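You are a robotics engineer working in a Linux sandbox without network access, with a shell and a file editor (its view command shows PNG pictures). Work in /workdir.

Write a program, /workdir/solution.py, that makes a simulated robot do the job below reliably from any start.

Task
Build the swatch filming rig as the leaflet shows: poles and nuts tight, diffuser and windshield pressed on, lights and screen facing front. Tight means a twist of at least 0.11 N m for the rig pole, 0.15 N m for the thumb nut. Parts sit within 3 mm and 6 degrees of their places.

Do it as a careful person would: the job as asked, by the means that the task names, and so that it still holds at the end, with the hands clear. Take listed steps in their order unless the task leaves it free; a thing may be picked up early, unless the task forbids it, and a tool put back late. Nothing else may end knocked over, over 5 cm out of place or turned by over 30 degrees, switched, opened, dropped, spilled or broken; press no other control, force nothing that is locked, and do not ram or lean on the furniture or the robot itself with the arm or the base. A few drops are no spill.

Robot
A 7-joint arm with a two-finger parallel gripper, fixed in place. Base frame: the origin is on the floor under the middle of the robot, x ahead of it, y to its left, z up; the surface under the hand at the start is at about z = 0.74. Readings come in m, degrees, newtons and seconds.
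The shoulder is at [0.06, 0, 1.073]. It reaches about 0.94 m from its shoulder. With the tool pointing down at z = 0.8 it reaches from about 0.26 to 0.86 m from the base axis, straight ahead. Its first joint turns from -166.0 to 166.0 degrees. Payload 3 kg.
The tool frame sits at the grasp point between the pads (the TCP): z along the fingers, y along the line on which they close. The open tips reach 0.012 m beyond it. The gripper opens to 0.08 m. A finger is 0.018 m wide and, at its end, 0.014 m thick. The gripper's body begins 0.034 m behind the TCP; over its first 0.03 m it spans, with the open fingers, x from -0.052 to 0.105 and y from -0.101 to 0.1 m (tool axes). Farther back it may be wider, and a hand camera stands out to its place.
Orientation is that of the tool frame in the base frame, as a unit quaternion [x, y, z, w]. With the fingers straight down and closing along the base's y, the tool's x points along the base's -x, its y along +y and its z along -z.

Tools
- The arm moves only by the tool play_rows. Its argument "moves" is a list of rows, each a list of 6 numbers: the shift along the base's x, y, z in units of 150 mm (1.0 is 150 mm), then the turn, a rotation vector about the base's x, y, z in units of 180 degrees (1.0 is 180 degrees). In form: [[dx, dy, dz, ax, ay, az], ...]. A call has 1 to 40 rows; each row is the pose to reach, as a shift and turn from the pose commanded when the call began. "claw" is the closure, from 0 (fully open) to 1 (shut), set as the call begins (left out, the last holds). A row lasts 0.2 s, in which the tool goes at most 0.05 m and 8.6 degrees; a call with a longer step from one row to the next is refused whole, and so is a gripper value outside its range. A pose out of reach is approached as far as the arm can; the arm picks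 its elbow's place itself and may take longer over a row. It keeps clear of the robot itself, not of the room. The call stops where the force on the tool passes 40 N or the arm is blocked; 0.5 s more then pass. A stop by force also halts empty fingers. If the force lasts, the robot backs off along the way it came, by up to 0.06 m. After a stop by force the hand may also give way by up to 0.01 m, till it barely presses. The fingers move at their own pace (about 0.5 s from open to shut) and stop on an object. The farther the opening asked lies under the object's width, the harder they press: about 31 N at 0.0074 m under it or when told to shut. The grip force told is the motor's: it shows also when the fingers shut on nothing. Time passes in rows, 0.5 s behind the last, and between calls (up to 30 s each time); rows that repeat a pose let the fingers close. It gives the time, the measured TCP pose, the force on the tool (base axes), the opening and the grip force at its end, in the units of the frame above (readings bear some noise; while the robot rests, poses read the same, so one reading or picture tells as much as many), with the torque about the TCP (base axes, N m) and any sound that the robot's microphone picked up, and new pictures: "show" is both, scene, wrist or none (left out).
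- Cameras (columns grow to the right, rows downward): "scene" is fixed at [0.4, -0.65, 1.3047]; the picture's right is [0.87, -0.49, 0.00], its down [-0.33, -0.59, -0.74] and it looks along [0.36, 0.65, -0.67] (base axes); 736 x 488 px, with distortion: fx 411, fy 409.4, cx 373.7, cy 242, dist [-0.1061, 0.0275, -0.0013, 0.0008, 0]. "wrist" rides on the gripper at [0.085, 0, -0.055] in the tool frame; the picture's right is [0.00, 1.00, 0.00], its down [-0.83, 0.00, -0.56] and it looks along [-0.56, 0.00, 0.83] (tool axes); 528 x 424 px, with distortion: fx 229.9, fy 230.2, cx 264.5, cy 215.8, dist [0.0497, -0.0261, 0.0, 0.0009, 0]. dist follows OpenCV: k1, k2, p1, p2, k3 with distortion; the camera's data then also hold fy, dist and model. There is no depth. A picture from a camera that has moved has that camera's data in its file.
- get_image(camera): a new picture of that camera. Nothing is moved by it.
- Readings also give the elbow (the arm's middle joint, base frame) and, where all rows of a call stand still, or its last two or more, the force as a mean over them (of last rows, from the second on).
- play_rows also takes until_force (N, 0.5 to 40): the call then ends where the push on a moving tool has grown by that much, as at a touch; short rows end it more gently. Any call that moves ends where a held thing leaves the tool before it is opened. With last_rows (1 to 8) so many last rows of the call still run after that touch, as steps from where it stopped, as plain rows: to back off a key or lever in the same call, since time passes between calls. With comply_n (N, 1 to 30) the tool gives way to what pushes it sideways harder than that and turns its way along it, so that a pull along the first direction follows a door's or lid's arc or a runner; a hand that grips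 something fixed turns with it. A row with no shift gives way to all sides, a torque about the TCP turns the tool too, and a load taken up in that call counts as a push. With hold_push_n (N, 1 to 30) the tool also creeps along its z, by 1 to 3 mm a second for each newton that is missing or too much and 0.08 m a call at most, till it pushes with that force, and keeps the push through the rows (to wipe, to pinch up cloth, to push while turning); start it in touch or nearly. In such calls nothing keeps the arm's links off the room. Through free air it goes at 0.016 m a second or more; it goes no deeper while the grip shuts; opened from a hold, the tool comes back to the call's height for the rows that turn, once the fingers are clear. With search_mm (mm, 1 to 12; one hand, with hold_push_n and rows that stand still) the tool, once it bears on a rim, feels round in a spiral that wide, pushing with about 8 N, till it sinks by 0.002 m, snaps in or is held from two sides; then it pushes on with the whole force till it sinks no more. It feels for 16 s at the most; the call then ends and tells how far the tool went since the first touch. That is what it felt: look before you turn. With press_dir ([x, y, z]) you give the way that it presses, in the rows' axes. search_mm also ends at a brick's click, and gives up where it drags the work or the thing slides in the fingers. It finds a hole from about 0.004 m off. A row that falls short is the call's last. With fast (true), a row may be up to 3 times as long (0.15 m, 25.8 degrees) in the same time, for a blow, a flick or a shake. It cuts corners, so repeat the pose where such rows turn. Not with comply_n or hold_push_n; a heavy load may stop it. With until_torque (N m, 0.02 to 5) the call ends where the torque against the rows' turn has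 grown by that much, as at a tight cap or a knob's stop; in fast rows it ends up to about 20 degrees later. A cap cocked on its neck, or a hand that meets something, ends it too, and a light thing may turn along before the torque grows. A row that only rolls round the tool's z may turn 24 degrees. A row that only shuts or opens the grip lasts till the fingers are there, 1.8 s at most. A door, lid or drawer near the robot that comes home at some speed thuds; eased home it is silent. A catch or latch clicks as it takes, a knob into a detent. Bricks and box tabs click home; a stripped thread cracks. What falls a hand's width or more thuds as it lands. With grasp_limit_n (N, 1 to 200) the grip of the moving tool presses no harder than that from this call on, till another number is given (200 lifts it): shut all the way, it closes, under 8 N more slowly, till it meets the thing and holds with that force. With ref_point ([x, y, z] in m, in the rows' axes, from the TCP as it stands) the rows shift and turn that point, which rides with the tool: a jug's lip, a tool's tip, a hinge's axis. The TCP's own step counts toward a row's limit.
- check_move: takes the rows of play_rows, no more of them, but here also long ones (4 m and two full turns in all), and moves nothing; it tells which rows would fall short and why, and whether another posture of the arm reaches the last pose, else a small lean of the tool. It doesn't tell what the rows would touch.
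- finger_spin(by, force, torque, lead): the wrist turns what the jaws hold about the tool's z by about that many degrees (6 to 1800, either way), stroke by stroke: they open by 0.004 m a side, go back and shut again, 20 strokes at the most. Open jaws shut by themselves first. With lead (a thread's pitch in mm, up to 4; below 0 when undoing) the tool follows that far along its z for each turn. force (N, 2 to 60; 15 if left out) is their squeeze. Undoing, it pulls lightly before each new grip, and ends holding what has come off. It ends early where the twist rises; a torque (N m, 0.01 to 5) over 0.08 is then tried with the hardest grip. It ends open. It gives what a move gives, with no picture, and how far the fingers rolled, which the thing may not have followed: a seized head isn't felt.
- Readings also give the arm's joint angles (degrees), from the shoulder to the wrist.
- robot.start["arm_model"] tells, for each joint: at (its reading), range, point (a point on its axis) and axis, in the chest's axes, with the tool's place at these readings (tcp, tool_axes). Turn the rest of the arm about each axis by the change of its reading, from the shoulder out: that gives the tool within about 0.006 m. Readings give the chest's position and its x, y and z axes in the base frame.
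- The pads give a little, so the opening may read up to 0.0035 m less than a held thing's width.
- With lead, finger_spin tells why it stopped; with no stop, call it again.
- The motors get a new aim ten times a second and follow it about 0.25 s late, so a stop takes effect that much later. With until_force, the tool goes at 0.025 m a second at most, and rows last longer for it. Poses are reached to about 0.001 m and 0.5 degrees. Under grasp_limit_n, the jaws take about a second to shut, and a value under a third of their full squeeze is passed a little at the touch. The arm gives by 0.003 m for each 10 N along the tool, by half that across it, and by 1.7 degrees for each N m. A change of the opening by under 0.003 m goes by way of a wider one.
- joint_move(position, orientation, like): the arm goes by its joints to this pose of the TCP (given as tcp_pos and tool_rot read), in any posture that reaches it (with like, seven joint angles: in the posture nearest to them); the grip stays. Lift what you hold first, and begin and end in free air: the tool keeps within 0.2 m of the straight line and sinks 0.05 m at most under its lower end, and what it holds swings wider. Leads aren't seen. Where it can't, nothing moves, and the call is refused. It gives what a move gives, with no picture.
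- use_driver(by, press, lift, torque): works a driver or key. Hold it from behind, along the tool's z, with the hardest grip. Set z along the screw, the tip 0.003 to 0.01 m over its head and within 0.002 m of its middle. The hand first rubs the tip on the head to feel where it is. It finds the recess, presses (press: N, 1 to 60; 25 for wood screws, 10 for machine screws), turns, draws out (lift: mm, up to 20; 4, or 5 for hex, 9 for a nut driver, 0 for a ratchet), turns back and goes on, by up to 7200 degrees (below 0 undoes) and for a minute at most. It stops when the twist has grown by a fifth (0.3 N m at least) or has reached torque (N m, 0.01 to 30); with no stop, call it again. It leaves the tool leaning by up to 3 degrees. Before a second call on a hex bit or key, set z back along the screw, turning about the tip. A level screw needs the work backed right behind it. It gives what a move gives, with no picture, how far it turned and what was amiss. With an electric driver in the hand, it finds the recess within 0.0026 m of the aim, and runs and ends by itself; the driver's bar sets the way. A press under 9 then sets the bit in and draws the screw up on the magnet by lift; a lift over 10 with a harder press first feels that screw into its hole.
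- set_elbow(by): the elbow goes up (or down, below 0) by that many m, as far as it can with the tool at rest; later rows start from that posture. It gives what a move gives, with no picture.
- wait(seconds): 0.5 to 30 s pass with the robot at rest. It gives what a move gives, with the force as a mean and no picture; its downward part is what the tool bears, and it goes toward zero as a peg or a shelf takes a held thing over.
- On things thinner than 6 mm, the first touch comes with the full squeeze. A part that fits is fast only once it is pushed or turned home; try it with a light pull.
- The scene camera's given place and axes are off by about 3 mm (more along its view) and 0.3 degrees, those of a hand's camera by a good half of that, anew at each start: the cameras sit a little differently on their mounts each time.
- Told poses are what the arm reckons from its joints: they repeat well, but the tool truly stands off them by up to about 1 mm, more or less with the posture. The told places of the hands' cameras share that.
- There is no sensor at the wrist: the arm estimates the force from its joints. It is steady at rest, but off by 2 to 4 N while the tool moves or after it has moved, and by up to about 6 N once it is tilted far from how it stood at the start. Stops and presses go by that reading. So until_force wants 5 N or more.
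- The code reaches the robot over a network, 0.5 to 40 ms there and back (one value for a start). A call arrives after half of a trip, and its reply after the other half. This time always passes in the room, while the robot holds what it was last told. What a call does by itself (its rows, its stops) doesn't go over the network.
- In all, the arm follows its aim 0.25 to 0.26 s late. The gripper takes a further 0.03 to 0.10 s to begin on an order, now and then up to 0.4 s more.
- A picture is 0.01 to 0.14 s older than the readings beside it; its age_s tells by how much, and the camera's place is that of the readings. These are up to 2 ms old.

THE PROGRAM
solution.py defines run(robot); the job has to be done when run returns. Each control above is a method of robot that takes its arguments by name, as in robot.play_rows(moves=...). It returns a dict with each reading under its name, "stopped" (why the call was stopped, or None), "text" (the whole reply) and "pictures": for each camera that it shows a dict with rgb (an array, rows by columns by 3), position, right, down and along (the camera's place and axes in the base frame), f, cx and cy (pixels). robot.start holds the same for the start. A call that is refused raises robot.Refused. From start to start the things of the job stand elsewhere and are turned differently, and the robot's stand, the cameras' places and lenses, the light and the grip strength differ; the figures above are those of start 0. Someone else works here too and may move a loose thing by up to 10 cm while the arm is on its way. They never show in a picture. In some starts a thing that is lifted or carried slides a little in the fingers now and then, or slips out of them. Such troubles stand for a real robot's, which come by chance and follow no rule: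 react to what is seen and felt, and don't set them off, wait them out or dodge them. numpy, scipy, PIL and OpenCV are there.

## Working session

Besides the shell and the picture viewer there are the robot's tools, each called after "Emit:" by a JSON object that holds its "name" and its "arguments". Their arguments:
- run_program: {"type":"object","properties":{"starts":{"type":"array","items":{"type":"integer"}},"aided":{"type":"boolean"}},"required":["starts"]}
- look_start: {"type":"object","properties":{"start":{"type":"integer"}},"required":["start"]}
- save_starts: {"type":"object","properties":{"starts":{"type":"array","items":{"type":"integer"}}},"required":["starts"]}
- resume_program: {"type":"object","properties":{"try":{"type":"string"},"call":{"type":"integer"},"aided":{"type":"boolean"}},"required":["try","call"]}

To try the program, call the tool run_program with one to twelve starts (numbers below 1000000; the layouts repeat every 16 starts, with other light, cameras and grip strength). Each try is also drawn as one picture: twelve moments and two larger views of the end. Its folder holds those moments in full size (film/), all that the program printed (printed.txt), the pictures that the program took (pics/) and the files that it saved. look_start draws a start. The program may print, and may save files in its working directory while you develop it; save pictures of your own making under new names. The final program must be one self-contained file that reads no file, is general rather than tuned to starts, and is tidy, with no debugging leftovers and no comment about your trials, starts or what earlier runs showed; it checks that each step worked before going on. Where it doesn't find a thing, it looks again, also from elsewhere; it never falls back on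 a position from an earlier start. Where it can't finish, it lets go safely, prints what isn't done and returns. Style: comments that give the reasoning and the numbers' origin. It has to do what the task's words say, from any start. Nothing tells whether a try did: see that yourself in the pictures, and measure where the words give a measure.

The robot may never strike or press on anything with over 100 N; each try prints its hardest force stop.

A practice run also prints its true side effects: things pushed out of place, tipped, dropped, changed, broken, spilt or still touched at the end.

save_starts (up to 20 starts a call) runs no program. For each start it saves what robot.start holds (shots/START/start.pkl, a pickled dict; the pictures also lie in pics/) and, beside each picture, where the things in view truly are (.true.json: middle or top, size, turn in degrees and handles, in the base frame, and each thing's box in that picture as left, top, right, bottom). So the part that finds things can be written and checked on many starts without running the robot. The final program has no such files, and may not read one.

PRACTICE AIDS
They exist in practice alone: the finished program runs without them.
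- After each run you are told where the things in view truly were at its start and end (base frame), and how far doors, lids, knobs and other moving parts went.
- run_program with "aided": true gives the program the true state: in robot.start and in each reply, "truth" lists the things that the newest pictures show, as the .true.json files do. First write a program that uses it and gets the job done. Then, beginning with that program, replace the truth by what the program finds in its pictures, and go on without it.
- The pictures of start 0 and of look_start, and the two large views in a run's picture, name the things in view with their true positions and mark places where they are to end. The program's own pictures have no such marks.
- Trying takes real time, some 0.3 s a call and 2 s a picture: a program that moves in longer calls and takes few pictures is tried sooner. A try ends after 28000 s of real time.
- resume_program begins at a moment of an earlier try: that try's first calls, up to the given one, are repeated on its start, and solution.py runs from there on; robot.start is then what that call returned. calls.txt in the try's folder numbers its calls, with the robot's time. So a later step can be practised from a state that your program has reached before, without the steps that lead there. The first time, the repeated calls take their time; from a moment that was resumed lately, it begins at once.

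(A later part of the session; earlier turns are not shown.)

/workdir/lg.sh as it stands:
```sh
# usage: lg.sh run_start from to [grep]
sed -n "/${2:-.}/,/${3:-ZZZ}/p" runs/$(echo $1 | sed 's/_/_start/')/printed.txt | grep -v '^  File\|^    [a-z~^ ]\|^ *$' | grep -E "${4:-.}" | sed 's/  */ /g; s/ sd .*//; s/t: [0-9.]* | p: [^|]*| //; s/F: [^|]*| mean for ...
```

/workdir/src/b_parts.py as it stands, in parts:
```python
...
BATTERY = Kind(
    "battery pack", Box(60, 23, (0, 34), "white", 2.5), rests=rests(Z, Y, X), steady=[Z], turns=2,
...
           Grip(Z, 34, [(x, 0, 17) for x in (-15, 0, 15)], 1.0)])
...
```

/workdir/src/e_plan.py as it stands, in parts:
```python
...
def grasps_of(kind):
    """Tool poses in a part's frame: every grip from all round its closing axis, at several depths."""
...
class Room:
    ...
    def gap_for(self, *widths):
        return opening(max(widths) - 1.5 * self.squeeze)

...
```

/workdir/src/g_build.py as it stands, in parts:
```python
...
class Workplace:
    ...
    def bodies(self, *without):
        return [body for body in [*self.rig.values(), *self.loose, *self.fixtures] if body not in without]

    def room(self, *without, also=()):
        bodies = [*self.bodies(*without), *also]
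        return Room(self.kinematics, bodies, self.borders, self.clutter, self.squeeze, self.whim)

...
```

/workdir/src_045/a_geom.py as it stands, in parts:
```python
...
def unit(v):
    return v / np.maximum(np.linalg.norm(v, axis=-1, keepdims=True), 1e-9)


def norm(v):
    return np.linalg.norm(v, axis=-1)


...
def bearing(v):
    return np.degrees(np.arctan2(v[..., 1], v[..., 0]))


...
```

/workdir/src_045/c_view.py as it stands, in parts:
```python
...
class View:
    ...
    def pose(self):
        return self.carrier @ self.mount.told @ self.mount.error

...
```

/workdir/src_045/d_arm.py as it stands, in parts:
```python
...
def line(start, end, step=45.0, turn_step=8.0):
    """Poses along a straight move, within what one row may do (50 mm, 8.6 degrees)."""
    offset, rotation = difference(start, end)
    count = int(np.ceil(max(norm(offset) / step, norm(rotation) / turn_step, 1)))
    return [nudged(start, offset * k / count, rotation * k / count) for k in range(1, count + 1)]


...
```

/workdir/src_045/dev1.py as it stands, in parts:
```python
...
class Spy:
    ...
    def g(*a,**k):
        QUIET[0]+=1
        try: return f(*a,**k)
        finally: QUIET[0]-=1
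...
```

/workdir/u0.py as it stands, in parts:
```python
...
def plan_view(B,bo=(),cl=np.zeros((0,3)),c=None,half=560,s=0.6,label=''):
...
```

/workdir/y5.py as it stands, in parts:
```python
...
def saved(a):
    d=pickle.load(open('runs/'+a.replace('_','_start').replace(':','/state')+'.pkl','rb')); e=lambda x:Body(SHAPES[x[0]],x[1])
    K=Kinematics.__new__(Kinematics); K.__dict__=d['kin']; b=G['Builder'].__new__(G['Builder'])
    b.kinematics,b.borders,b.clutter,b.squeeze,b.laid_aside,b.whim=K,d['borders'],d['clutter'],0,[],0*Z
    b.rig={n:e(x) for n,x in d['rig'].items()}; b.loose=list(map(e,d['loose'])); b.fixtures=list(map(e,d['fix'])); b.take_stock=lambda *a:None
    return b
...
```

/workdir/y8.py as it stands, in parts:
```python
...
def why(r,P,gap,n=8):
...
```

```bash
cd /workdir; sed -n 401,777p src/g_build.py
```

```text
        costs += postures[:, 6] / 2000
        return costs.min(), goals[costs.argmin()], postures[costs.argmin()]

    def bring(self, goal, out, height):
        """Carries the held part to a height off its goal; returns the goal as turned, and the last pictures."""
        for _ in range(4):
            cost, goal, posture = self.aim_at(goal)
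            if np.isinf(cost):
                raise Trouble(f"the {self.held.shape.name} can't be placed as it is held")
            # The last stretch is straight; it is cut short where the arm's reach ends.
            stretch = np.array([shift((height + by) * out) @ goal @ inv(self.held.pose) for by in range(35, -1, -5)])
            first = stretch[np.minimum(self.kinematics.follow(stretch, posture)[1], 0.25).argmax()]
            self.travel(first, posture)
            views = [self.look()]
            self.arm.move(stretch[-1], 5, until_force=8)
            self.check()
            views.append(self.look())
            if not self.measure_held(views):
                return goal, views
            self.arm.move(first, 9)
        raise Trouble(f"the {self.held.shape.name} keeps sliding in the fingers")

    def measure_rig(self, anew=False):
        """Brings the whole rig into line with the pictures taken since it was last touched.

        anew: it may have been dragged, or was last seen from afar, and is sought over a cm or so.
        """
        foot = Body(FOOT, shift(*self.foot.pose[:2, 3], TABLE) @ turn(Z, bearing(self.foot.pose[:3, 0])))
        if anew:
            settle([foot], self.rig_views, self.bodies(self.foot))
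        self.move_rig(foot.pose)
        fit(list(self.rig.values()), self.rig_views, (3, 3, 0.4, 0, 0, 2), self.bodies())

    def look_at_rig(self):
        self.rig_views = []
        for body in (self.foot, self.rig.get("cross bar", self.foot)):
            self.rig_views.append(self.look_again(body, self.rig_views or self.views))
        self.measure_rig(anew=True)

    def goal_of(self, step):
        # The diffuser is brought before the ring light, clear of the groove.
        return self.foot.pose @ step.seat @ shift(8 * (step.kind is DIFFUSER) * Z)

    def put_on(self, step):
        """Takes the held part to its seat on the rig, fastens it and checks that it stays there."""
        out = -self.foot.pose[:3, 1] if step.kind is DIFFUSER else Z
        goal, views = self.bring(self.goal_of(step), out, step.entry + 12)
        seat = inv(self.foot.pose) @ goal
        self.confirm(self.foot, views[0])
        self.rig_views += views
        self.measure_rig()
        guides = [self.rig[name] for name in step.guides]
        fit(guides, self.rig_views, (0.5, 0.5, 0.1, 0, 0, 0.5), self.bodies(), widths=(1.5, 1.2, 1))
        goal = guides[0].pose @ inv(self.seats[step.guides[0]]) @ seat
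        if step.kind is DIFFUSER:
            return self.hang_diffuser(goal)
        try:
            self.insert(step, goal)
        except Trouble:
            self.arm.move_by((step.entry + 15) * Z, 4)
            raise
        if step.torque:
            self.screw(step, goal)
        self.rig_views = self.let_go()
        self.rig[step.name], self.seats[step.name] = Body(step.kind, goal), seat
        self.rig_views.append(self.look_again(self.rig[step.name], self.rig_views))
        self.measure_rig(anew=bool(step.torque))
        self.note("left", goal)
        if self.lean_on_rig(step.name, self.rig_views).any():
            raise Trouble(f"the {step.name} has come to lean")

    def insert(self, step, goal):
        """Lowers the held part into its seat, or onto the start of its thread."""
        arm, seated = self.arm, goal @ inv(self.held.pose)

        def lower(force):
            arm.move_by((seated[2, 3] - 6 - arm.aim[2, 3]) * Z, 1.2, until_force=force)
            self.check()
            self.note("down", goal)
            return (arm.pose @ self.held.pose - goal)[2, 3]

        # A part that lands on the rim or jams is tried again a little to the side; sliding it would drag the rig.
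        rim_height, tries = step.entry, [(*peck, 0) for peck in PECKS]
        if step.kind is MICROPHONE:
            # Its peg goes in if it is turned right to about 7 degrees.
            tries[7:7] = [(0, 0, twist) for twist in (17, -17, 25, -25)]
            tries[1:1] = [(0, 0, twist) for twist in (8, -8)]
        jams, unseen_slide = [], 0 if step.kind is RING_LIGHT else min(step.entry - 4, 14)
        for radius, direction, twist in tries:
            aside = radius * turn(Z, direction)[:3, :3] @ np.cross(Z, seated[:3, 1])
            # The first try feels its way from where the part is, as that may hang lower than it is thought to.
            over = rim_height + 2.5 if radius or twist else (arm.aim - seated)[2, 3]
            arm.move_by((seated[2, 3] + over - arm.aim[2, 3]) * Z, 4)
            self.move(nudged(seated, aside + over * Z, twist * Z, goal[:3, 3]), 4)
            height = lower(6)
            if height > rim_height - max(1.3, step.entry / 14):
                rim_height = max(rim_height, height - 1)
                continue
            if step.torque:
                return
            for force in (10, 18):
                short = lower(force) - rim_height + step.entry
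                # It is also home if it stops twice at one height, well inside: then it has slid in the fingers.
                bottomed = short < unseen_slide and any(abs(short - jam) < 0.8 for jam in jams)
                if arm.snapped if step.kind is WINDSHIELD else short < 2.5 or bottomed:
                    return
            jams.append(short)
            if len(jams) == 3:
                break
        raise Trouble(f"the {step.name} didn't go in")

    def hang_diffuser(self, before):
        """Leans the ring light back with the diffuser, and leaves that standing in its groove.

        It can't be pressed home so: the ring light tips at 1 N, and the catch takes 3 N.
        """
        arm, ring = self.arm, self.rig["ring light"].pose
        hold = shift(DIFFUSER_RADIUS * Y) @ turn(Z, bearing((inv(ring) @ before)[:3, 0])) @ inv(self.held.pose)

        def tool(height, tilt, beyond=1.5):
            # Leant a little beyond its rest, the ring light presses back on the diffuser.
            leant = ring @ RING_LIGHT.leaning(-(RING_LEAN + beyond) * X)
            return leant @ shift(0, height - DIFFUSER_RADIUS, RING_FACE + 0.5) @ turn(X, tilt) @ hold

        # The lower edge goes in first and is let down till it bears, which centres it in the groove.
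        self.move(shift(3 * Z) @ before @ inv(self.held.pose), 3)
        self.move(tool(3, 8), 1.2)
        arm.move(tool(-7, 8), 0.8, until_force=5)
        height = (hold @ inv(tool(0, 0)) @ arm.pose @ inv(hold))[1, 3]
        self.note("down", before)
        if not arm.reply["stopped"]:
            arm.move_by(50 * ring[:3, 2] + 8 * Z, 3)
            raise Trouble("the diffuser didn't catch in the groove")
        # It is laid flat; then the ring light is eased onto its rest, lest it spring forward when let go.
        self.check(arm.play([tool(height + 0.3, tilt) for tilt in spread(0, 8, 0.5)[::-1]]
                            + [tool(height + 0.3, 0, beyond) for beyond in spread(-0.5, 1.5, 0.25)[::-1]]))
        self.held, self.hanging = None, True
        self.rig["diffuser"] = Body(DIFFUSER, ring @ shift(RING_FACE * Z))
        arm.stay(3, gap=opening(self.width))
        self.rig_views = []
        for _ in range(2):
            arm.move_by(35 * ring[:3, 2], 4)
            self.rig_views.append(self.look())

    def press_diffuser(self):
        """Pinches the hanging diffuser and the ring light together until the catch is heard."""
        for side in (0, 35, -35):
            if self.right_ring(self.lean_on_rig("ring light", self.rig_views), side) < RING_FACE + GROOVE + 2:
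                del self.rig["diffuser"]
                raise Trouble("the diffuser has fallen off the ring light")
            if self.arm.snapped:
                self.hanging = False
                return
        raise Trouble("the diffuser didn't snap on")

    def right_ring(self, lean, side=0):
        """Pinches the ring light's rim from above, stands it upright and seats it; returns the width pinched."""
        arm, upright, gap = self.arm, self.rig["ring light"].pose, 50

        def tool(round_by, tilt, flip, share=1.0):
            # At the end of its reach the hand comes tilted, and pinches with the pads' edges.
            grasp = turn(Z, round_by) @ shift(0, 52, 14) @ turn(X, 90 + tilt * (1 + share) / 2) @ turn(Z, flip)
            return upright @ RING_LIGHT.leaning(share * lean) @ grasp

        options = np.array(list(itertools.product(range(-60, 61, 15), range(-18, 19, 6), (0, 180))))
        room = self.room(*[body for body in self.rig.values() if body.shape in (RING_LIGHT, DIFFUSER)])
        costs, postures = room.costs(np.array([tool(*option) for option in options]), gap)
        best = (costs + np.abs(options[:, 0] - side) / 30 + np.abs(options[:, 1]) / 4).argmin()
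        if np.isinf(costs[best]):
            raise Trouble("the hand can't get at the ring light's rim")
        path = [tool(*options[best], share) for share in np.linspace(1, 0, 18)]
        arm.stay(gap=gap)
        self.travel(path[0] @ shift(-60 * Z), postures[best], Body(RING_LIGHT, upright @ RING_LIGHT.leaning(lean)))
        try:
            self.move(path[0], 5)
            arm.stay(2, gap=0, grasp_limit_n=60)
            width = arm.gap
            self.check(arm.play(path))
            arm.move_by(-6 * Z, 1, until_force=6)
        finally:
            arm.stay(2, gap=gap)
            self.rig_views = self.back_off()
        return width

    def screw(self, step, goal):
        """Turns the held part until it is tight: in long strokes if the hand has room to sweep all round."""
        arm, home = self.arm, self.arm.aim
        poses = np.array([home @ turn(Z, by) for by in range(0, 360, 10)])
        postures = self.kinematics.follow(poses, arm.joints)[0]
        roomy = self.room().clearance(poses, postures, opening(self.width)).min() > 4
        # The threads go down by 1 mm a turn.
        stroke, depth = 720 if roomy else 40, (home @ self.held.pose - goal)[2, 3]
        for turns in np.arange(0, depth + 10, stroke / 360):
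            # A weak grip slips before it has a good margin over the twist needed; then a small one has to do.
            margin, force = (0.08, 20) if turns < depth + 2 else (0.06 if turns < depth + 4 else 0.03, 60)
            stopped = arm.spin(stroke, step.torque + margin, force)
            self.note("spin", home @ self.held.pose)
            if "torque asked for" in str(stopped):
                return
            # The hand wanders from stroke to stroke, and drags the rig along.
            roll = bearing((inv(home) @ arm.aim)[:3, 0]) if roomy else 0
            arm.move(shift(-min(turns + stroke / 360, depth) * Z) @ home @ turn(Z, roll))
        self.untight.append(step.name)

    def set_down(self, target):
        kind = self.held.shape
        target, _ = self.bring(target, Z, 8)
        self.arm.move(shift(-0.5 * Z) @ target @ inv(self.held.pose), 1, until_force=5)
        self.check()
        self.note("set", target)
        self.let_go()
        if askew(target) > 0.1 or Body(kind, target).points[:, 2].min() > TABLE + 4:
            self.take_stock(target[:3, 3])
        else:
            self.loose.append(Body(kind, target))

    def put_away(self):
        """Sets what is held, or still hangs in the fingers, down on a free spot."""
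        kind, room = self.held.shape, self.room()
        if self.arm.gap < 1.2:
            self.held = None
            return self.arm.stay(gap=self.width)
        if self.arm.gap < self.width - GIVE:
            # It has slid down to a thinner end, such as a pole's stud.
            was = Body(kind, self.arm.pose @ self.held.pose)
            self.held.pose = inv(self.arm.pose) @ shift((self.arm.pose[2, 3] - was.points[:, 2].max()) * Z) @ was.pose
            self.width = self.arm.gap
        # If it can't be set on any of its faces, it is let go from an upright hand, just over the table.
        anyhow = [([-self.held.pose[2, :3]], height) for height in (0, 8, 16)]
        for ups, height in [(kind.steady, 0), ([rest.up for rest in kind.rests], 0), *anyhow]:
            targets = [shift(*spot, height) @ turn(Z, yaw) @ kind.resting(up)
                       for spot in room.free_spots(kind.radius) for up in ups for yaw in range(0, 360, 30)]
            options = [self.aim_at(target)[:2] for target in targets if room.box_gaps(target[None], kind)[0].min() > 12]
            cost, target = min(options, key=lambda option: option[0], default=(np.inf, None))
            if np.isfinite(cost):
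                return self.set_down(target)
        raise Trouble(f"there is no place to set the {kind.name} down")

    def make_room_for_screwing(self):
        """Shoves the foot by a few cm if the hand can't stand upright over both its studs."""
        def cost_at(pose):
            return sum(room.grasp_costs(step.kind, pose @ step.seat, False, True)[0].min()
                       for step in STEPS if step.torque)

        room = self.room(self.foot)
        cost = cost_at(self.foot.pose)
        if np.isinf(cost) or cost > 2 * AWKWARD and FOOT not in self.laid_aside:
            plan = plan_shove(room, self.foot, cost_at, 40)
            if plan.cost < cost:
                self.shove(self.foot, plan)
                self.laid_aside.append(FOOT)

    def plan_clearing(self, step, part):
        """The best plan to lay aside a neighbour that keeps the hand from a part or its place, and the neighbour."""
        goal, options = self.goal_of(step), [(Plan(), None)]
        for other in self.loose:
            near = min(norm(other.middle - spot) for spot in (part.middle, goal[:3, 3])) < 150 + other.shape.radius
            if near and other is not part and other.shape not in self.laid_aside:
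                onward = plan_transfer(self.room(part, other), part, goal, bool(step.torque)).cost
                if np.isfinite(onward):
                    its = next(its for its in STEPS if its.kind is other.shape and its.name not in self.rig)
                    plan = plan_transfer(self.room(other), other, self.goal_of(its), bool(its.torque),
                                         self.room().free_spots(other.shape.radius))
                    options.append((plan._replace(cost=plan.cost + onward), other))
        return min(options, key=lambda option: option[0].cost)

    def plan_next(self, steps):
        """The next move towards the first of a panel's steps that can be taken without much bother."""
        for self.squeeze in (0, 2, 4):
            options = []
            for step in steps:
                options += [(plan_transfer(self.room(part), part, self.goal_of(step), bool(step.torque)), step, part)
                            for part in self.loose if part.shape is step.kind]
                plan, chosen, part = min(options, key=lambda option: option[0].cost)
                if plan.cost < 5 * AWKWARD:
                    break
            if np.isfinite(plan.cost):
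                return plan, chosen, part
            plan, neighbour = self.plan_clearing(chosen, part)
            if np.isfinite(plan.cost):
                self.laid_aside.append(neighbour.shape)
                return plan, chosen, neighbour
        # The part may not be where and as it is thought to be.
        self.loose.remove(part)
        self.take_stock(part.middle)
        raise Trouble(f"the hand can't get at the {chosen.name} or its place")

    def advance(self, steps):
        plan, step, part = self.plan_next(steps)
        if plan.way is not None:
            return self.shove(part, plan)
        # A held part hides much of the rig, so that has to be seen beforehand.
        if plan.target is None and len(self.rig_views) < 2:
            self.look_at_rig()
        self.pick(part, plan)
        return self.put_on(step) if plan.target is None else self.set_down(plan.target)

    def inspect(self, views):
        """Checks that all that was put on the rig is still there, and upright."""
        for name, part in [item for item in self.rig.items() if item[0] not in ("foot", "diffuser")]:
            lean = self.lean_on_rig(name, views)
            if not lean.any():
                continue
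            if part.shape is RING_LIGHT:
                self.right_ring(lean)
            else:
                self.loose.append(Body(part.shape, self.rig.pop(name).pose @ part.shape.leaning(lean)))
            raise Trouble(f"the {name} was leaning")

    def recover(self):
        """Frees the hand and finds out how things stand now."""
        near = self.arm.pose[:3, 3]
        if self.held:
            self.put_away()
        self.take_stock(near)
        self.look_at_rig()
        self.inspect(self.views + self.rig_views)

    def steps_left(self):
        return [step for step in STEPS if step.name not in self.rig or step.kind is DIFFUSER and self.hanging]

    def build(self):
        """Works through the leaflet; gives up after several failures with no part gained in between."""
        failures, troubled = Counter(), False
        for _ in range(8 * len(STEPS)):
            try:
                if not self.surveyed:
                    self.survey()
                elif troubled:
                    self.recover()
                if self.hanging and "diffuser" in self.rig:
                    self.press_diffuser()
                troubled, left = False, self.steps_left()
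                self.whim = 4 * (failures[len(self.rig)] > 1) * turn(Z, 135 * failures[len(self.rig)])[:3, 0]
                if not left:
                    for name in ("foot", "cross bar", "ring light"):
                        self.rig_views.append(self.look_again(self.rig[name], self.rig_views or self.views))
                    self.inspect(self.rig_views)
                    return self.park()
                if len(left) == len(STEPS):
                    self.make_room_for_screwing()
                self.advance([step for step in left if PANEL_OF[step.name] == PANEL_OF[left[0].name]])
            except Trouble as trouble:
                failures[len(self.rig)] += 1
                if failures[len(self.rig)] > 6:
                    raise
                print(f"Trying again: {trouble}.")
                troubled = True
        raise Trouble("the work doesn't get on")

    def park(self):
        """Takes the hand up, a good way over the finished rig."""
        toward = turn(Z, bearing(self.arm.pose[:3, 3] - self.kinematics.shoulder))
        pose = shift(*self.kinematics.shoulder[:2], HIGH + 180) @ toward @ shift(420 * X) @ DOWN
        self.travel(pose, self.kinematics.inverse(pose)[0][0])

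    def give_up(self):
        """Leaves nothing in the hand: a part that fits nowhere is let go as low as the hand can sink."""
        if self.held:
            try:
                self.put_away()
            except Trouble:
                self.arm.move_by((TABLE + 15 - self.arm.aim[2, 3]) * Z, 4, until_force=6)
                self.let_go()


def run(robot):
    builder = Builder(robot)
    try:
        builder.build()
        print("All parts are on the rig.")
    except (Trouble, robot.Refused) as trouble:
        left = ", ".join(step.name for step in builder.steps_left()) or "the last check"
        print(f"Stopping, as {trouble}. Not done: {left}.")
        builder.give_up()
    for name in builder.untight:
        print(f"Not done: the {name} wasn't felt to come tight.")
```

```bash
cd /workdir; sh lg.sh 047_161 "pick battery" "RECOVER 152" . 200 | head -30; cat y5.py y8.py; cat y3.py | head -60; ls runs/047_start161 | head -30
```

```text
 pick battery pack 145 cost 9.3 tilt 38 gap 72 [ 0. 11. 30.] [ -32. 81. -10. 40. -32. 41. -104.] None False
 confirm 149 *batte=51
 fit BATTERY 1 1 [ 0.78 -0.49 -0.12 -0. -0. 0.71]
 confirm 152 *batte=2
Trying again: the battery pack doesn't show as it was thought to stand.
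RECOVER 152
from y3 import *
def saved(a):
    d=pickle.load(open('runs/'+a.replace('_','_start').replace(':','/state')+'.pkl','rb')); e=lambda x:Body(SHAPES[x[0]],x[1])
    K=Kinematics.__new__(Kinematics); K.__dict__=d['kin']; b=G['Builder'].__new__(G['Builder'])
    b.kinematics,b.borders,b.clutter,b.squeeze,b.laid_aside,b.whim=K,d['borders'],d['clutter'],0,[],0*Z
    b.rig={n:e(x) for n,x in d['rig'].items()}; b.loose=list(map(e,d['loose'])); b.fixtures=list(map(e,d['fix'])); b.take_stock=lambda *a:None
    return b
CASES=[('046_145:134',BATTERY),('046_145:264',BATTERY),('046_145:784',FILTER),('046_151:835',REMOTE),('046_131:651',FILTER),('046_140:594',FILTER),('046_140:1020',REMOTE),('046_142:706',FILTER)]
if __name__=='__main__':
  ims=[]
  for a,k in CASES:
    b=saved(a); part=[x for x in b.loose if x.shape is k][0]; im=plan_view(b.bodies(part),b.borders,b.clutter,part.middle,160,1.0,f'{a} {k.name}')
    c=part.middle; print(a,c.round(),part.pose[2,:3],norm(c[:2]-b.kinematics.shoulder[:2]).round())
    for p in part.points: cv2.circle(im,(int((c[1]-p[1]+160)),int((c[0]-p[0]+160))),1,(0,150,0),-1)
    u=unit(b.kinematics.shoulder[:2]-c[:2]); cv2.line(im,(160,160),(int(160-150*u[1]),int(160-150*u[0])),(0,200,200))
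    ims.append(cv2.copyMakeBorder(im,1,1,1,1,0))
  cv2.imwrite('pics/a.png',np.vstack([np.hstack(ims[i:i+4]) for i in range(0,len(ims),4)]))
from y5 import *
def why(r,P,gap,n=8):
    K=r.kinematics; P=P[above_table(P,gap)]; q,e=K.inverse(P); rows={}
    for T,qq,ee in zip(P,q,e):
        o=[]
        for back,up in((0,0),(25,0),(25,50)):
            th=(shift(up*Z)@T@shift(-back*Z))[None]; nq,e2=K.follow(th,qq); o+=[e2.item(),r.clearance(th,nq,gap,close=True).item()]
        key=(round(angle(T[:3,2],-Z)),round(bearing(T[:3,2])),T[2,0]>0); sc=min(o[1::2])
        if key not in rows or sc>rows[key][0]: rows[key]=(sc,np.round(o,1),r.box_gaps(T[None],hand_shape(gap))[0][0].round(),qq.round())
    for k in sorted(rows):
        if rows[k][1][0]>-1: print(k[:2],int(k[2]),*rows[k][1:])
# offline: parts dropped at random on their way; args seeds
from u0 import *
import glob
exec(open('src/g_build.py').read(),G)
def first_state(i):
    p=sorted(glob.glob(f'runs/04[34]_start{128+i}/state*.pkl'),key=lambda p:int(p.split('state')[1][:-4]))[0]
    return state(p[5:8]+f'_{128+i}:'+p.split('state')[1][:-4])
def last_foot(i):
    p=sorted(glob.glob(f'runs/04[34]_start{128+i}/state*.pkl'),key=lambda p:int(p.split('state')[1][:-4]))[-1]
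    return pickle.load(open(p,'rb'))['rig']['foot'][1]
def case(seed):
    rng=np.random.default_rng(seed); i=seed%16; k=rng.integers(len(STEPS)); st=STEPS[k]
    B,bo,cl,K=first_state(i); foot=B[0]; f=last_foot(i); foot.pose=shift(*f[:2,3],TABLE)@turn(Z,bearing(f[:3,0]))
    b=G['Builder'].__new__(G['Builder'])
    b.kinematics,b.borders,b.clutter,b.squeeze,b.laid_aside,b.whim=K,bo,cl,0,[],0*Z
    kinds=[s.kind for s in STEPS]; b.loose=[x for x in B if x.shape in kinds]; b.fixtures=[x for x in B[1:] if x.shape not in kinds]; b.rig={'foot':foot}
    for s in STEPS[:k]:
        x=[x for x in b.loose if x.shape is s.kind][0]; b.loose.remove(x); x.pose=foot.pose@s.seat; b.rig[s.name]=x
    part=[x for x in b.loose if x.shape is st.kind][0]; a,e=part.middle,(foot.pose@st.seat)[:3,3]
    P=np.concatenate([x.points for x in B if x is not part]+[cl,cl*(X+Y)+745*Z])
    ups=[r.up for r in st.kind.rests if not r.holder]
    ups={PHONE:[Y,-Y],REMOTE:[Y],BAR:[Z],POLE:[X],MICROPHONE:[X],BATTERY:[Y,Y,Z],NUT:[Z,Z,X]}.get(st.kind,ups)
    for _ in range(300):
        up=ups[rng.integers(len(ups))]
        part.pose=shift((a+rng.uniform()**1.5*(e-a)+rng.normal(0,30,3))*(X+Y))@turn(Z,rng.uniform(0,360))@st.kind.resting(up)
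        if part.distance(P).min()>0.5 and within(bo,part.points,0).all(): break
    else: return None
    b.clutter=cl[part.distance(cl)>12]; b.take_stock=lambda *a:None
    return b,st,part,up
def solve(b,st):
    out=''
    b.loose=[x for x in b.loose]
    for _ in range(7):
        try: p,s,part=b.plan_next([st])
        except Trouble as e: return out+' !!'
        out+=' %s %.1f'%(NAME[id(part.shape)][:4].lower(),p.cost)+'q'*(b.squeeze//2)+('r%.0f'%norm(rotvec(p.grasp@inv(p.tool))) if p.grasp is not None and not np.allclose(p.grasp,p.tool) else '')+'w%s/%.0f'%(p.width or '',angle((part.pose@p.tool)[:3,2],-Z))
        if p.way is not None: part.pose=shift(p.way-5*unit(p.way))@part.pose; out+='S'
        elif p.target is not None:
            part.pose=p.target; out+='>'; u=p.target[2,:3]
            if askew(p.target)>.1:
                r=np.round(u/np.abs(u).max()*.55); part.pose=nudged(p.target,0,np.degrees(np.arcsin(norm(np.cross(p.target[:3,:3]@r,Z))))*unit(np.cross(p.target[:3,:3]@r,Z)),part.middle); part.pose=shift((TABLE-part.points[:,2].min())*Z)@part.pose
        else: return out
    return out+' !!loop'
if __name__=='__main__':
  for seed in [s for a in sys.argv[1:] for s in (range(*map(int,a.split(':'))) if ':' in a else [int(a)])]:
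    c=case(seed)
    if not c: continue
    b,st,part,up=c; t=time.time(); tw=[x for x in b.loose if x.shape is st.kind and x is not part]
    for x in tw: b.loose.remove(x); b.fixtures.append(x)
    print(seed,st.kind.name,up,round(norm(part.middle[:2]-b.kinematics.shoulder[:2])),solve(b,st),'%.0fs'%(time.time()-t),flush=True)
calls.txt
film
film.png
pics
printed.txt
shots.pkl
solution.py
state118.pkl
state145.pkl
state152.pkl
state187.pkl
state202.pkl
state214.pkl
state227.pkl
state254.pkl
state284.pkl
state311.pkl
state326.pkl
state356.pkl
state369.pkl
state394.pkl
state49.pkl
state85.pkl
```

```bash
cd /workdir; cat src/d_arm.py; grep -n "BATTERY" -A12 src/b_parts.py | head -60
```

```text
# ----------------------------------------------------------------------------- the arm

DOWN = np.diag([-1.0, 1.0, -1.0, 1.0])      # fingers down, the camera looking along +x
FULL_GAP = 80.0
# The links' lengths, read off arm_model, and the elbow's angle when the wrist is farthest out.
UPPER_ARM, FOREARM, ELBOW_ASIDE, WRIST_ASIDE, WRIST_BACK = 316.0, 384.0, 82.5, 88.0, 207.0
STRETCHED = 26.8
MAST = -225 + 180j      # x + iy from the shoulder to the mast on the robot's stand, as the scene camera shows it


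@functools.cache
def hand_shape(gap):
    """The hand in the tool frame: four blocks for the fingers, then the body, camera and flange."""
    fingers = [Box(width, (side * (gap / 2 + inner), side * (gap / 2 + outer)), z)
               for width, inner, outer, z in ((18, 0, 15, (-6, 12)), (21, 6, 25, (-34, -6))) for side in (-1, 1)]
    return Shape(*fingers, Box(34, 204, (-50, -34)), Box(54, 208, (-100, -50)), Box((-52, 0), 44, (-100, -44)),
                 Box((68, 112), 44, (-90, -44)), Box((0, 85), 30, (-105, -70)), Box((-88, 45), 90, (-165, -100)),
                 step=100)


@functools.cache
def hand_in_view(gap):
    return Shape(*hand_shape(gap).solids[:6], step=100)


class Kinematics:
    """The arm's geometry, worked out for many postures (rows of seven joint angles) at once."""

    def __init__(self, start):
        model, chest = start["arm_model"], 1000 * np.array(start["chest position"])
        self.zero, self.limits = np.array(model["at"]), np.array(model["range"]).T
        self.points, self.axes = chest + 1000 * np.array(model["point"]), unit(np.array(model["axis"]))
        self.tool = told_pose(start)
        self.shoulder = self.points[0]

    def forward(self, postures):
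        """The tool's poses, and each joint's point and axis."""
        link, points, axes = np.tile(np.eye(4), (len(postures), 1, 1)), [], []
        for point, axis, change in zip(self.points, self.axes, np.radians(postures - self.zero).T):
            points.append(link[:, :3, :3] @ point + link[:, :3, 3])
            axes.append(link[:, :3, :3] @ axis)
            twist = np.zeros((4, 4))
            twist[:3, :3], twist[:3, 3] = np.cross(np.eye(3), axis), np.cross(point, axis)
            change = change[:, None, None]
            link = link @ (np.eye(4) + np.sin(change) * twist + (1 - np.cos(change)) * (twist @ twist))
        return link @ self.tool, np.stack(points, 1), np.stack(axes, 1)

    def linearised(self, postures, poses):
        """The Jacobians and what is missing to the poses; 300 mm count as much as a radian."""
        tool, points, axes = self.forward(postures)
        jacobian = np.concatenate([np.cross(axes, tool[:, None, :3, 3] - points) / 300, axes], 2)
        spin = np.cross(tool[:, :3, :3], poses[:, :3, :3], axis=1).sum(2) / 2
        return jacobian.transpose(0, 2, 1), np.hstack([(poses - tool)[:, :3, 3] / 300, spin])

    def follow(self, poses, near, spared=()):
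        """Postures for the poses near the given ones, with their ease; a spared joint moves little."""
        poses = np.reshape(poses, (-1, 4, 4))
        postures = np.zeros((len(poses), 7)) + near
        tool = self.forward(postures)[0]
        postures[:, 6] += bearing((tool.transpose(0, 2, 1) @ poses)[:, :2, 0])
        give = np.where(np.isin(np.arange(7), spared), 0.05, 1)[:, None]
        busy = np.arange(len(poses))
        for _ in range(25):
            jacobian, error = self.linearised(postures[busy], poses[busy])
            back = give * jacobian.transpose(0, 2, 1)
            step = np.degrees(back @ np.linalg.solve(jacobian @ back + 2e-3 * np.eye(6), error[..., None]))[..., 0]
            postures[busy] += step / np.maximum(np.abs(step).max(1, keepdims=True) / 20, 1)
            postures[:, :6] = np.clip(postures[:, :6], *self.limits[:, :6])
            postures[:, 3] = np.maximum(postures[:, 3], STRETCHED)
            busy = busy[norm(error) > 2e-4]
            if not len(busy):
                break
        middle = self.limits[:, 6].mean()
        postures[:, 6] = middle + wrap(postures[:, 6] - middle)
        reached = np.abs(self.forward(postures)[0] - poses).max(1) @ [40, 40, 40, 1] < 0.8
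        return postures, np.where(reached, self.ease(postures), -1)

    def every_posture(self, poses):
        """All postures for each pose, by steps of the last joint; NaN where there is none."""
        x, y, ahead, tcp = (poses[:, None, :3, k] for k in range(4))
        roll = np.radians(np.repeat(spread(*self.limits[:, 6], 7), 2))[:, None]
        side = np.cos(roll) * y + np.sin(roll) * x
        out = np.cross(ahead, side)
        span = tcp - WRIST_BACK * ahead - WRIST_ASIDE * out - self.shoulder
        upper, lower = np.hypot([UPPER_ARM, FOREARM], ELBOW_ASIDE)
        with np.errstate(invalid="ignore"):
            elbow = np.radians(STRETCHED) + np.arccos((dot(span, span) - upper ** 2 - lower ** 2) / (2 * upper * lower))
            along = FOREARM + UPPER_ARM * np.cos(elbow) + ELBOW_ASIDE * np.sin(elbow)
            pitch = np.arctan2(dot(span, out), dot(span, ahead)) + np.resize([-1, 1], len(roll)) * np.arccos(
                along / np.hypot(dot(span, out), dot(span, ahead)))
        forearm = np.cos(pitch)[..., None] * ahead + np.sin(pitch)[..., None] * out
        under = unit(along[..., None] * forearm - span)
        hinge = np.cross(forearm, under)
        up = np.cos(elbow)[..., None] * forearm - np.sin(elbow)[..., None] * under
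        lean = np.cross(Z, up)
        lean = unit(lean) * np.sign(dot(lean, hinge))[..., None]

        def about(axis, a, b):
            return np.arctan2(dot(axis, np.cross(a, b)), dot(a, b))

        return np.degrees(np.stack(np.broadcast_arrays(
            about(Z, Y, lean), about(lean, Z, up), about(up, lean, hinge), elbow, about(forearm, hinge, side),
            pitch, roll[:, 0]), -1))

    @staticmethod
    def off_mast(postures):
        """The room between the elbow and the mast; their radii and the robot's own margin take up 105 mm."""
        heading, lean, twist = np.moveaxis(np.radians(postures[..., :3]), -1, 0)
        mast = MAST * np.exp(-1j * heading) - UPPER_ARM * np.sin(lean)
        elbow = ELBOW_ASIDE * (np.cos(twist) * np.cos(lean) + 1j * np.sin(twist))
        return np.minimum(np.abs(mast), np.abs(mast - elbow)) - 105

    def ease(self, postures):
        """1 or more well inside the arm's range, 0 at a joint's end, at full stretch or at the mast."""
        room = np.minimum(postures - self.limits[0], self.limits[1] - postures) / [20, 15, 20, 10, 15, 15, 15]
        least = np.min([room.min(-1), (postures[..., 3] - STRETCHED) / 30, self.off_mast(postures) / 50], 0)
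        return np.nan_to_num(least, nan=-1)

    def inverse(self, poses):
        """Postures and their ease: elbow straight up where that will do, else swung aside."""
        poses = np.reshape(poses, (-1, 4, 4))
        toward = bearing(poses[:, :3, 3] - WRIST_BACK * poses[:, :3, 2] - self.shoulder)
        postures, ease = self.follow(poses, np.outer(toward, np.eye(7)[0]) + [0, 25, 0, 85, 0, 60, 0], spared=2)
        hard = np.flatnonzero(ease < 0.6)
        others = self.every_posture(poses[hard])
        aside = np.abs(np.sin(np.radians(others[..., 1])) * np.sin(np.radians(others[..., 2])))
        easy = np.minimum(self.ease(others), 0.9) * np.nan_to_num(1 - 0.7 * aside ** 2 - np.abs(others[..., 4]) / 1000)
        for k, options, rated in zip(hard, others, easy):
            if rated.max() > max(ease[k], 0):
                postures[k], ease[k] = options[rated.argmax()], rated.max()
        return postures, ease

    def balls(self, postures):
        """Centres and radii of balls that hold the forearm and the wrist."""
        _, points, axes = self.forward(postures)
        wrist, forearm, side, tool = points[:, 5], axes[:, 4], axes[:, 5], axes[:, 6]
        head = points[:, 6] + dot(wrist - points[:, 6], tool)[:, None] * tool
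        centres = [head - 30 * tool, head + 20 * tool, wrist, wrist + 75 * side, wrist + 80 * side - 70 * forearm,
                   wrist + 60 * side - 140 * forearm, *[wrist - back * forearm for back in (200, 260, 320, 384)]]
        return np.stack(centres, 1), np.array([55, 52, 58, 58, 45, 45, 62, 62, 65, 70])


def told_pose(reply):
    pose = shift(1000 * np.array(reply["tcp_pos"]))
    pose[:3, :3] = Rotation.from_quat(reply["tool_rot"]).as_matrix()
    return pose


def line(start, end, step=45.0, turn_step=8.0):
    """Poses along a straight move, within what one row may do (50 mm, 8.6 degrees)."""
    offset, rotation = difference(start, end)
    count = int(np.ceil(max(norm(offset) / step, norm(rotation) / turn_step, 1)))
    return [nudged(start, offset * k / count, rotation * k / count) for k in range(1, count + 1)]


class Arm:
    """The robot's controls in this program's units. aim is the pose last commanded."""

    def __init__(self, robot):
        self.robot, self.snapped = robot, False
        self.take(robot.start)
        self.aim = self.pose

    def take(self, reply):
        self.reply = reply
        self.snapped |= "snap" in reply["text"]
        self.pose = told_pose(reply)
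        self.gap = 1000 * reply["finger_gap"]
        self.joints = np.array(reply["joint angles"])

    def arrived(self, pose):
        offset, rotation = difference(self.pose, pose)
        there = not self.reply["stopped"] and norm(offset) < 4 and norm(rotation) < 2.5
        self.aim = pose if there else self.pose
        return there

    def play(self, poses, gap=None, **options):
        """Goes through the poses; tells whether the arm got to the end of them."""
        if gap is not None:
            options["claw"] = float(np.clip(1 - gap / FULL_GAP, 0, 1))
        for first in range(0, len(poses), 40):
            part = poses[first:first + 40]
            rows = [(np.concatenate(difference(self.aim, pose)) / np.repeat([150, 180], 3)).tolist() for pose in part]
            self.take(self.robot.play_rows(moves=rows, **options))
            if not self.arrived(part[-1]):
                return False
        return True

    def swing(self, pose, posture):
        """Goes to a pose by the joints, ending in the given posture."""
        self.take(self.robot.joint_move(position=(pose[:3, 3] / 1000).tolist(), like=posture.tolist(),
                                        orientation=Rotation.from_matrix(pose[:3, :3]).as_quat().tolist()))
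        return self.arrived(pose)

    def spin(self, degrees, torque, force):
        """Screws on what is between the fingers (M6, so 1 mm a turn); returns why it stopped, if it did."""
        self.take(self.robot.finger_spin(by=degrees, force=force, torque=torque, lead=1.0))
        self.aim = self.pose
        return self.reply["stopped"]

    def move(self, pose, step=45.0, **options):
        return self.play(line(self.aim, pose, step), **options)

    def move_by(self, offset, step=45.0, **options):
        return self.move(shift(offset) @ self.aim, step, **options)

    def stay(self, rows=1, **options):
        return self.play([self.aim] * rows, **options)
71:BATTERY = Kind(
72-    "battery pack", Box(60, 23, (0, 34), "white", 2.5), rests=rests(Z, Y, X), steady=[Z], turns=2,
73-    tips=[(Z, 15, Y), (Y, 15, -Z)], telltale=Z,
74-    grips=[Grip(Y, 23, [20 * Z]), Grip(X, 60, [20 * Z, 28 * Z], 0.5),
75-           Grip(Z, 34, [(x, 0, 17) for x in (-15, 0, 15)], 1.0)])
76-BAR = Kind(
77-    "cross bar", Box(220, 26, (0, BAR_TOP), "dark", 1.0),
78-    marks=[rim(size, size, (x, 0, BAR_TOP - 0.5))
79-           for size, places in ((12.5, (-SOCKET_X, 0, SOCKET_X)), (7, (-STUD_X, STUD_X))) for x in places],
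80-    rough=[(nudged(np.eye(4), 0, by * X, -13 * np.sign(by) * Y), 26) for by in (-10, -5, 5, 10)],
81-    rests=rests(Z, Y), steady=[Z], turns=2,
82-    grips=[Grip(Y, 26, [8 * Z]),
83-           *[Grip(Y, 26, [(-x, 0, 8), (x, 0, 8)], cost) for x, cost in ((30, 1), (60, 5), (95, 14))]])
--
150:    [Step("battery pack", BATTERY, shift(0, 20, 12), ["foot"], 12),
151-     Step("left pole", POLE, shift(-STUD_X, STUD_Y, DECK), ["foot"], 9, 0.11),
152-     Step("right pole", POLE, shift(STUD_X, STUD_Y, DECK), ["foot"], 9, 0.11)],
153-    [Step("cross bar", BAR, BAR_SEAT, ["left pole", "right pole"], 24)],
154-    [Step("left nut", NUT, BAR_SEAT @ shift(-STUD_X, 0, BAR_TOP), ["left pole", "cross bar"], 8, 0.15),
155-     Step("right nut", NUT, BAR_SEAT @ shift(STUD_X, 0, BAR_TOP), ["right pole", "cross bar"], 8, 0.15)],
156-    [Step("fill light", FILL_LIGHT, SOCKET @ shift(SOCKET_X, 0, 0), ["cross bar"], PEG_LENGTH),
157-     Step("microphone", MICROPHONE, SOCKET @ shift(-SOCKET_X, 0, 0), ["cross bar"], PEG_LENGTH)],
158-    [Step("colour filter", FILTER, SOCKET @ shift(SOCKET_X, -10.5, 33), ["fill light"], 37),
159-     Step("windshield", WINDSHIELD, SOCKET @ shift(-SOCKET_X, 0, 44), ["microphone"], 24)],
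160-    [Step("ring light", RING_LIGHT, RING_SEAT, ["cross bar"], PEG_LENGTH)],
161-    [Step("diffuser", DIFFUSER, RING_SEAT @ shift(0, 0, RING_FACE), ["ring light"], GROOVE)],
162-    [Step("shutter remote", REMOTE, shift(80, -30, 8), ["foot"], 16),
```

```bash
cd /workdir; cat > z1.py <<'E'
from y8 import *
b=saved('047_161:202'); 
print([x.shape.name for x in b.loose])
b=saved('047_161:214') if not any(x.shape is BATTERY for x in b.loose) else b
part=[x for x in b.loose if x.shape is BATTERY][0]; c=part.middle
print(b.kinematics.shoulder, c, norm(c[:2]-b.kinematics.shoulder[:2]), bearing(part.pose[:3,0]), bearing(c-b.kinematics.shoulder), b.borders)
im=plan_view(b.bodies(part),b.borders,b.clutter,part.middle,300,1.0,'x')
for p in part.points: cv2.circle(im,(int((c[1]-p[1]+300)),int((c[0]-p[0]+300))),1,(0,150,0),-1)
u=unit(b.kinematics.shoulder[:2]-c[:2]); cv2.line(im,(300,300),(int(300-250*u[1]),int(300-250*u[0])),(0,200,200))
cv2.imwrite('pics/a.png',im)
r=b.room(part); g=grasps_of(BATTERY)
for w in set(g.width):
    P=(part.pose@BATTERY.alike[:,None]@g.poses[g.width==w]).reshape(-1,4,4); P=P[np.abs(P[:,2,1])<.05]
    print(w,len(P))
    if len(P): why(r,P,r.gap_for(w))
E
python3 z1.py | cut -c1-220
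```

```text
['ring light', 'cross bar', 'fill light', 'colour filter', 'thumb nut', 'thumb nut', 'microphone', 'shutter remote', 'diffuser ring', 'phone', 'foam windshield', 'battery pack']
[  59.8    0.  1073. ] [ 754.26 -623.61  757.  ] 933.3622088962437 5.298784739554979 -41.92351013037951 [(array([ 1., -0.,  0.]), np.float64(1027.3763933492542)), (array([0., 1., 0.]), np.float64(432.24332336841843)), (a
34 0
60 2664
23 1360
```

View /workdir/pics/a.png

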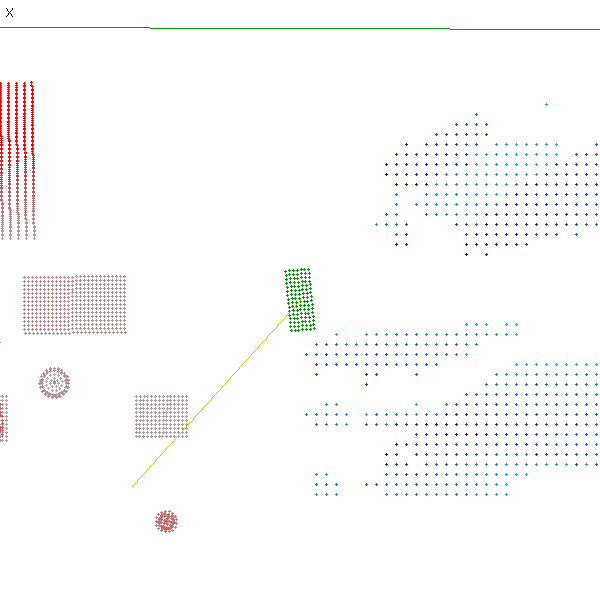

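```bash
cd /workdir; ls runs/047_start161/film; python3 - <<'E'
import cv2,glob,numpy as np
f=sorted(glob.glob('runs/047_start161/film/*'))
print(cv2.imread(f[-1]).shape)
p=sorted(glob.glob('runs/047_start161/pics/*.png')); print(len(p),p[0],p[-1])
E
```

```text
00_0s.png
01_25s.png
02_48s.png
03_95s.png
04_147s.png
05_238s.png
06_360s.png
07_456s.png
08_590s.png
09_690s.png
10_865s.png
11_1077s.png
(400, 640, 3)
195 runs/047_start161/pics/000_scene.png runs/047_start161/pics/465_wrist.png
```

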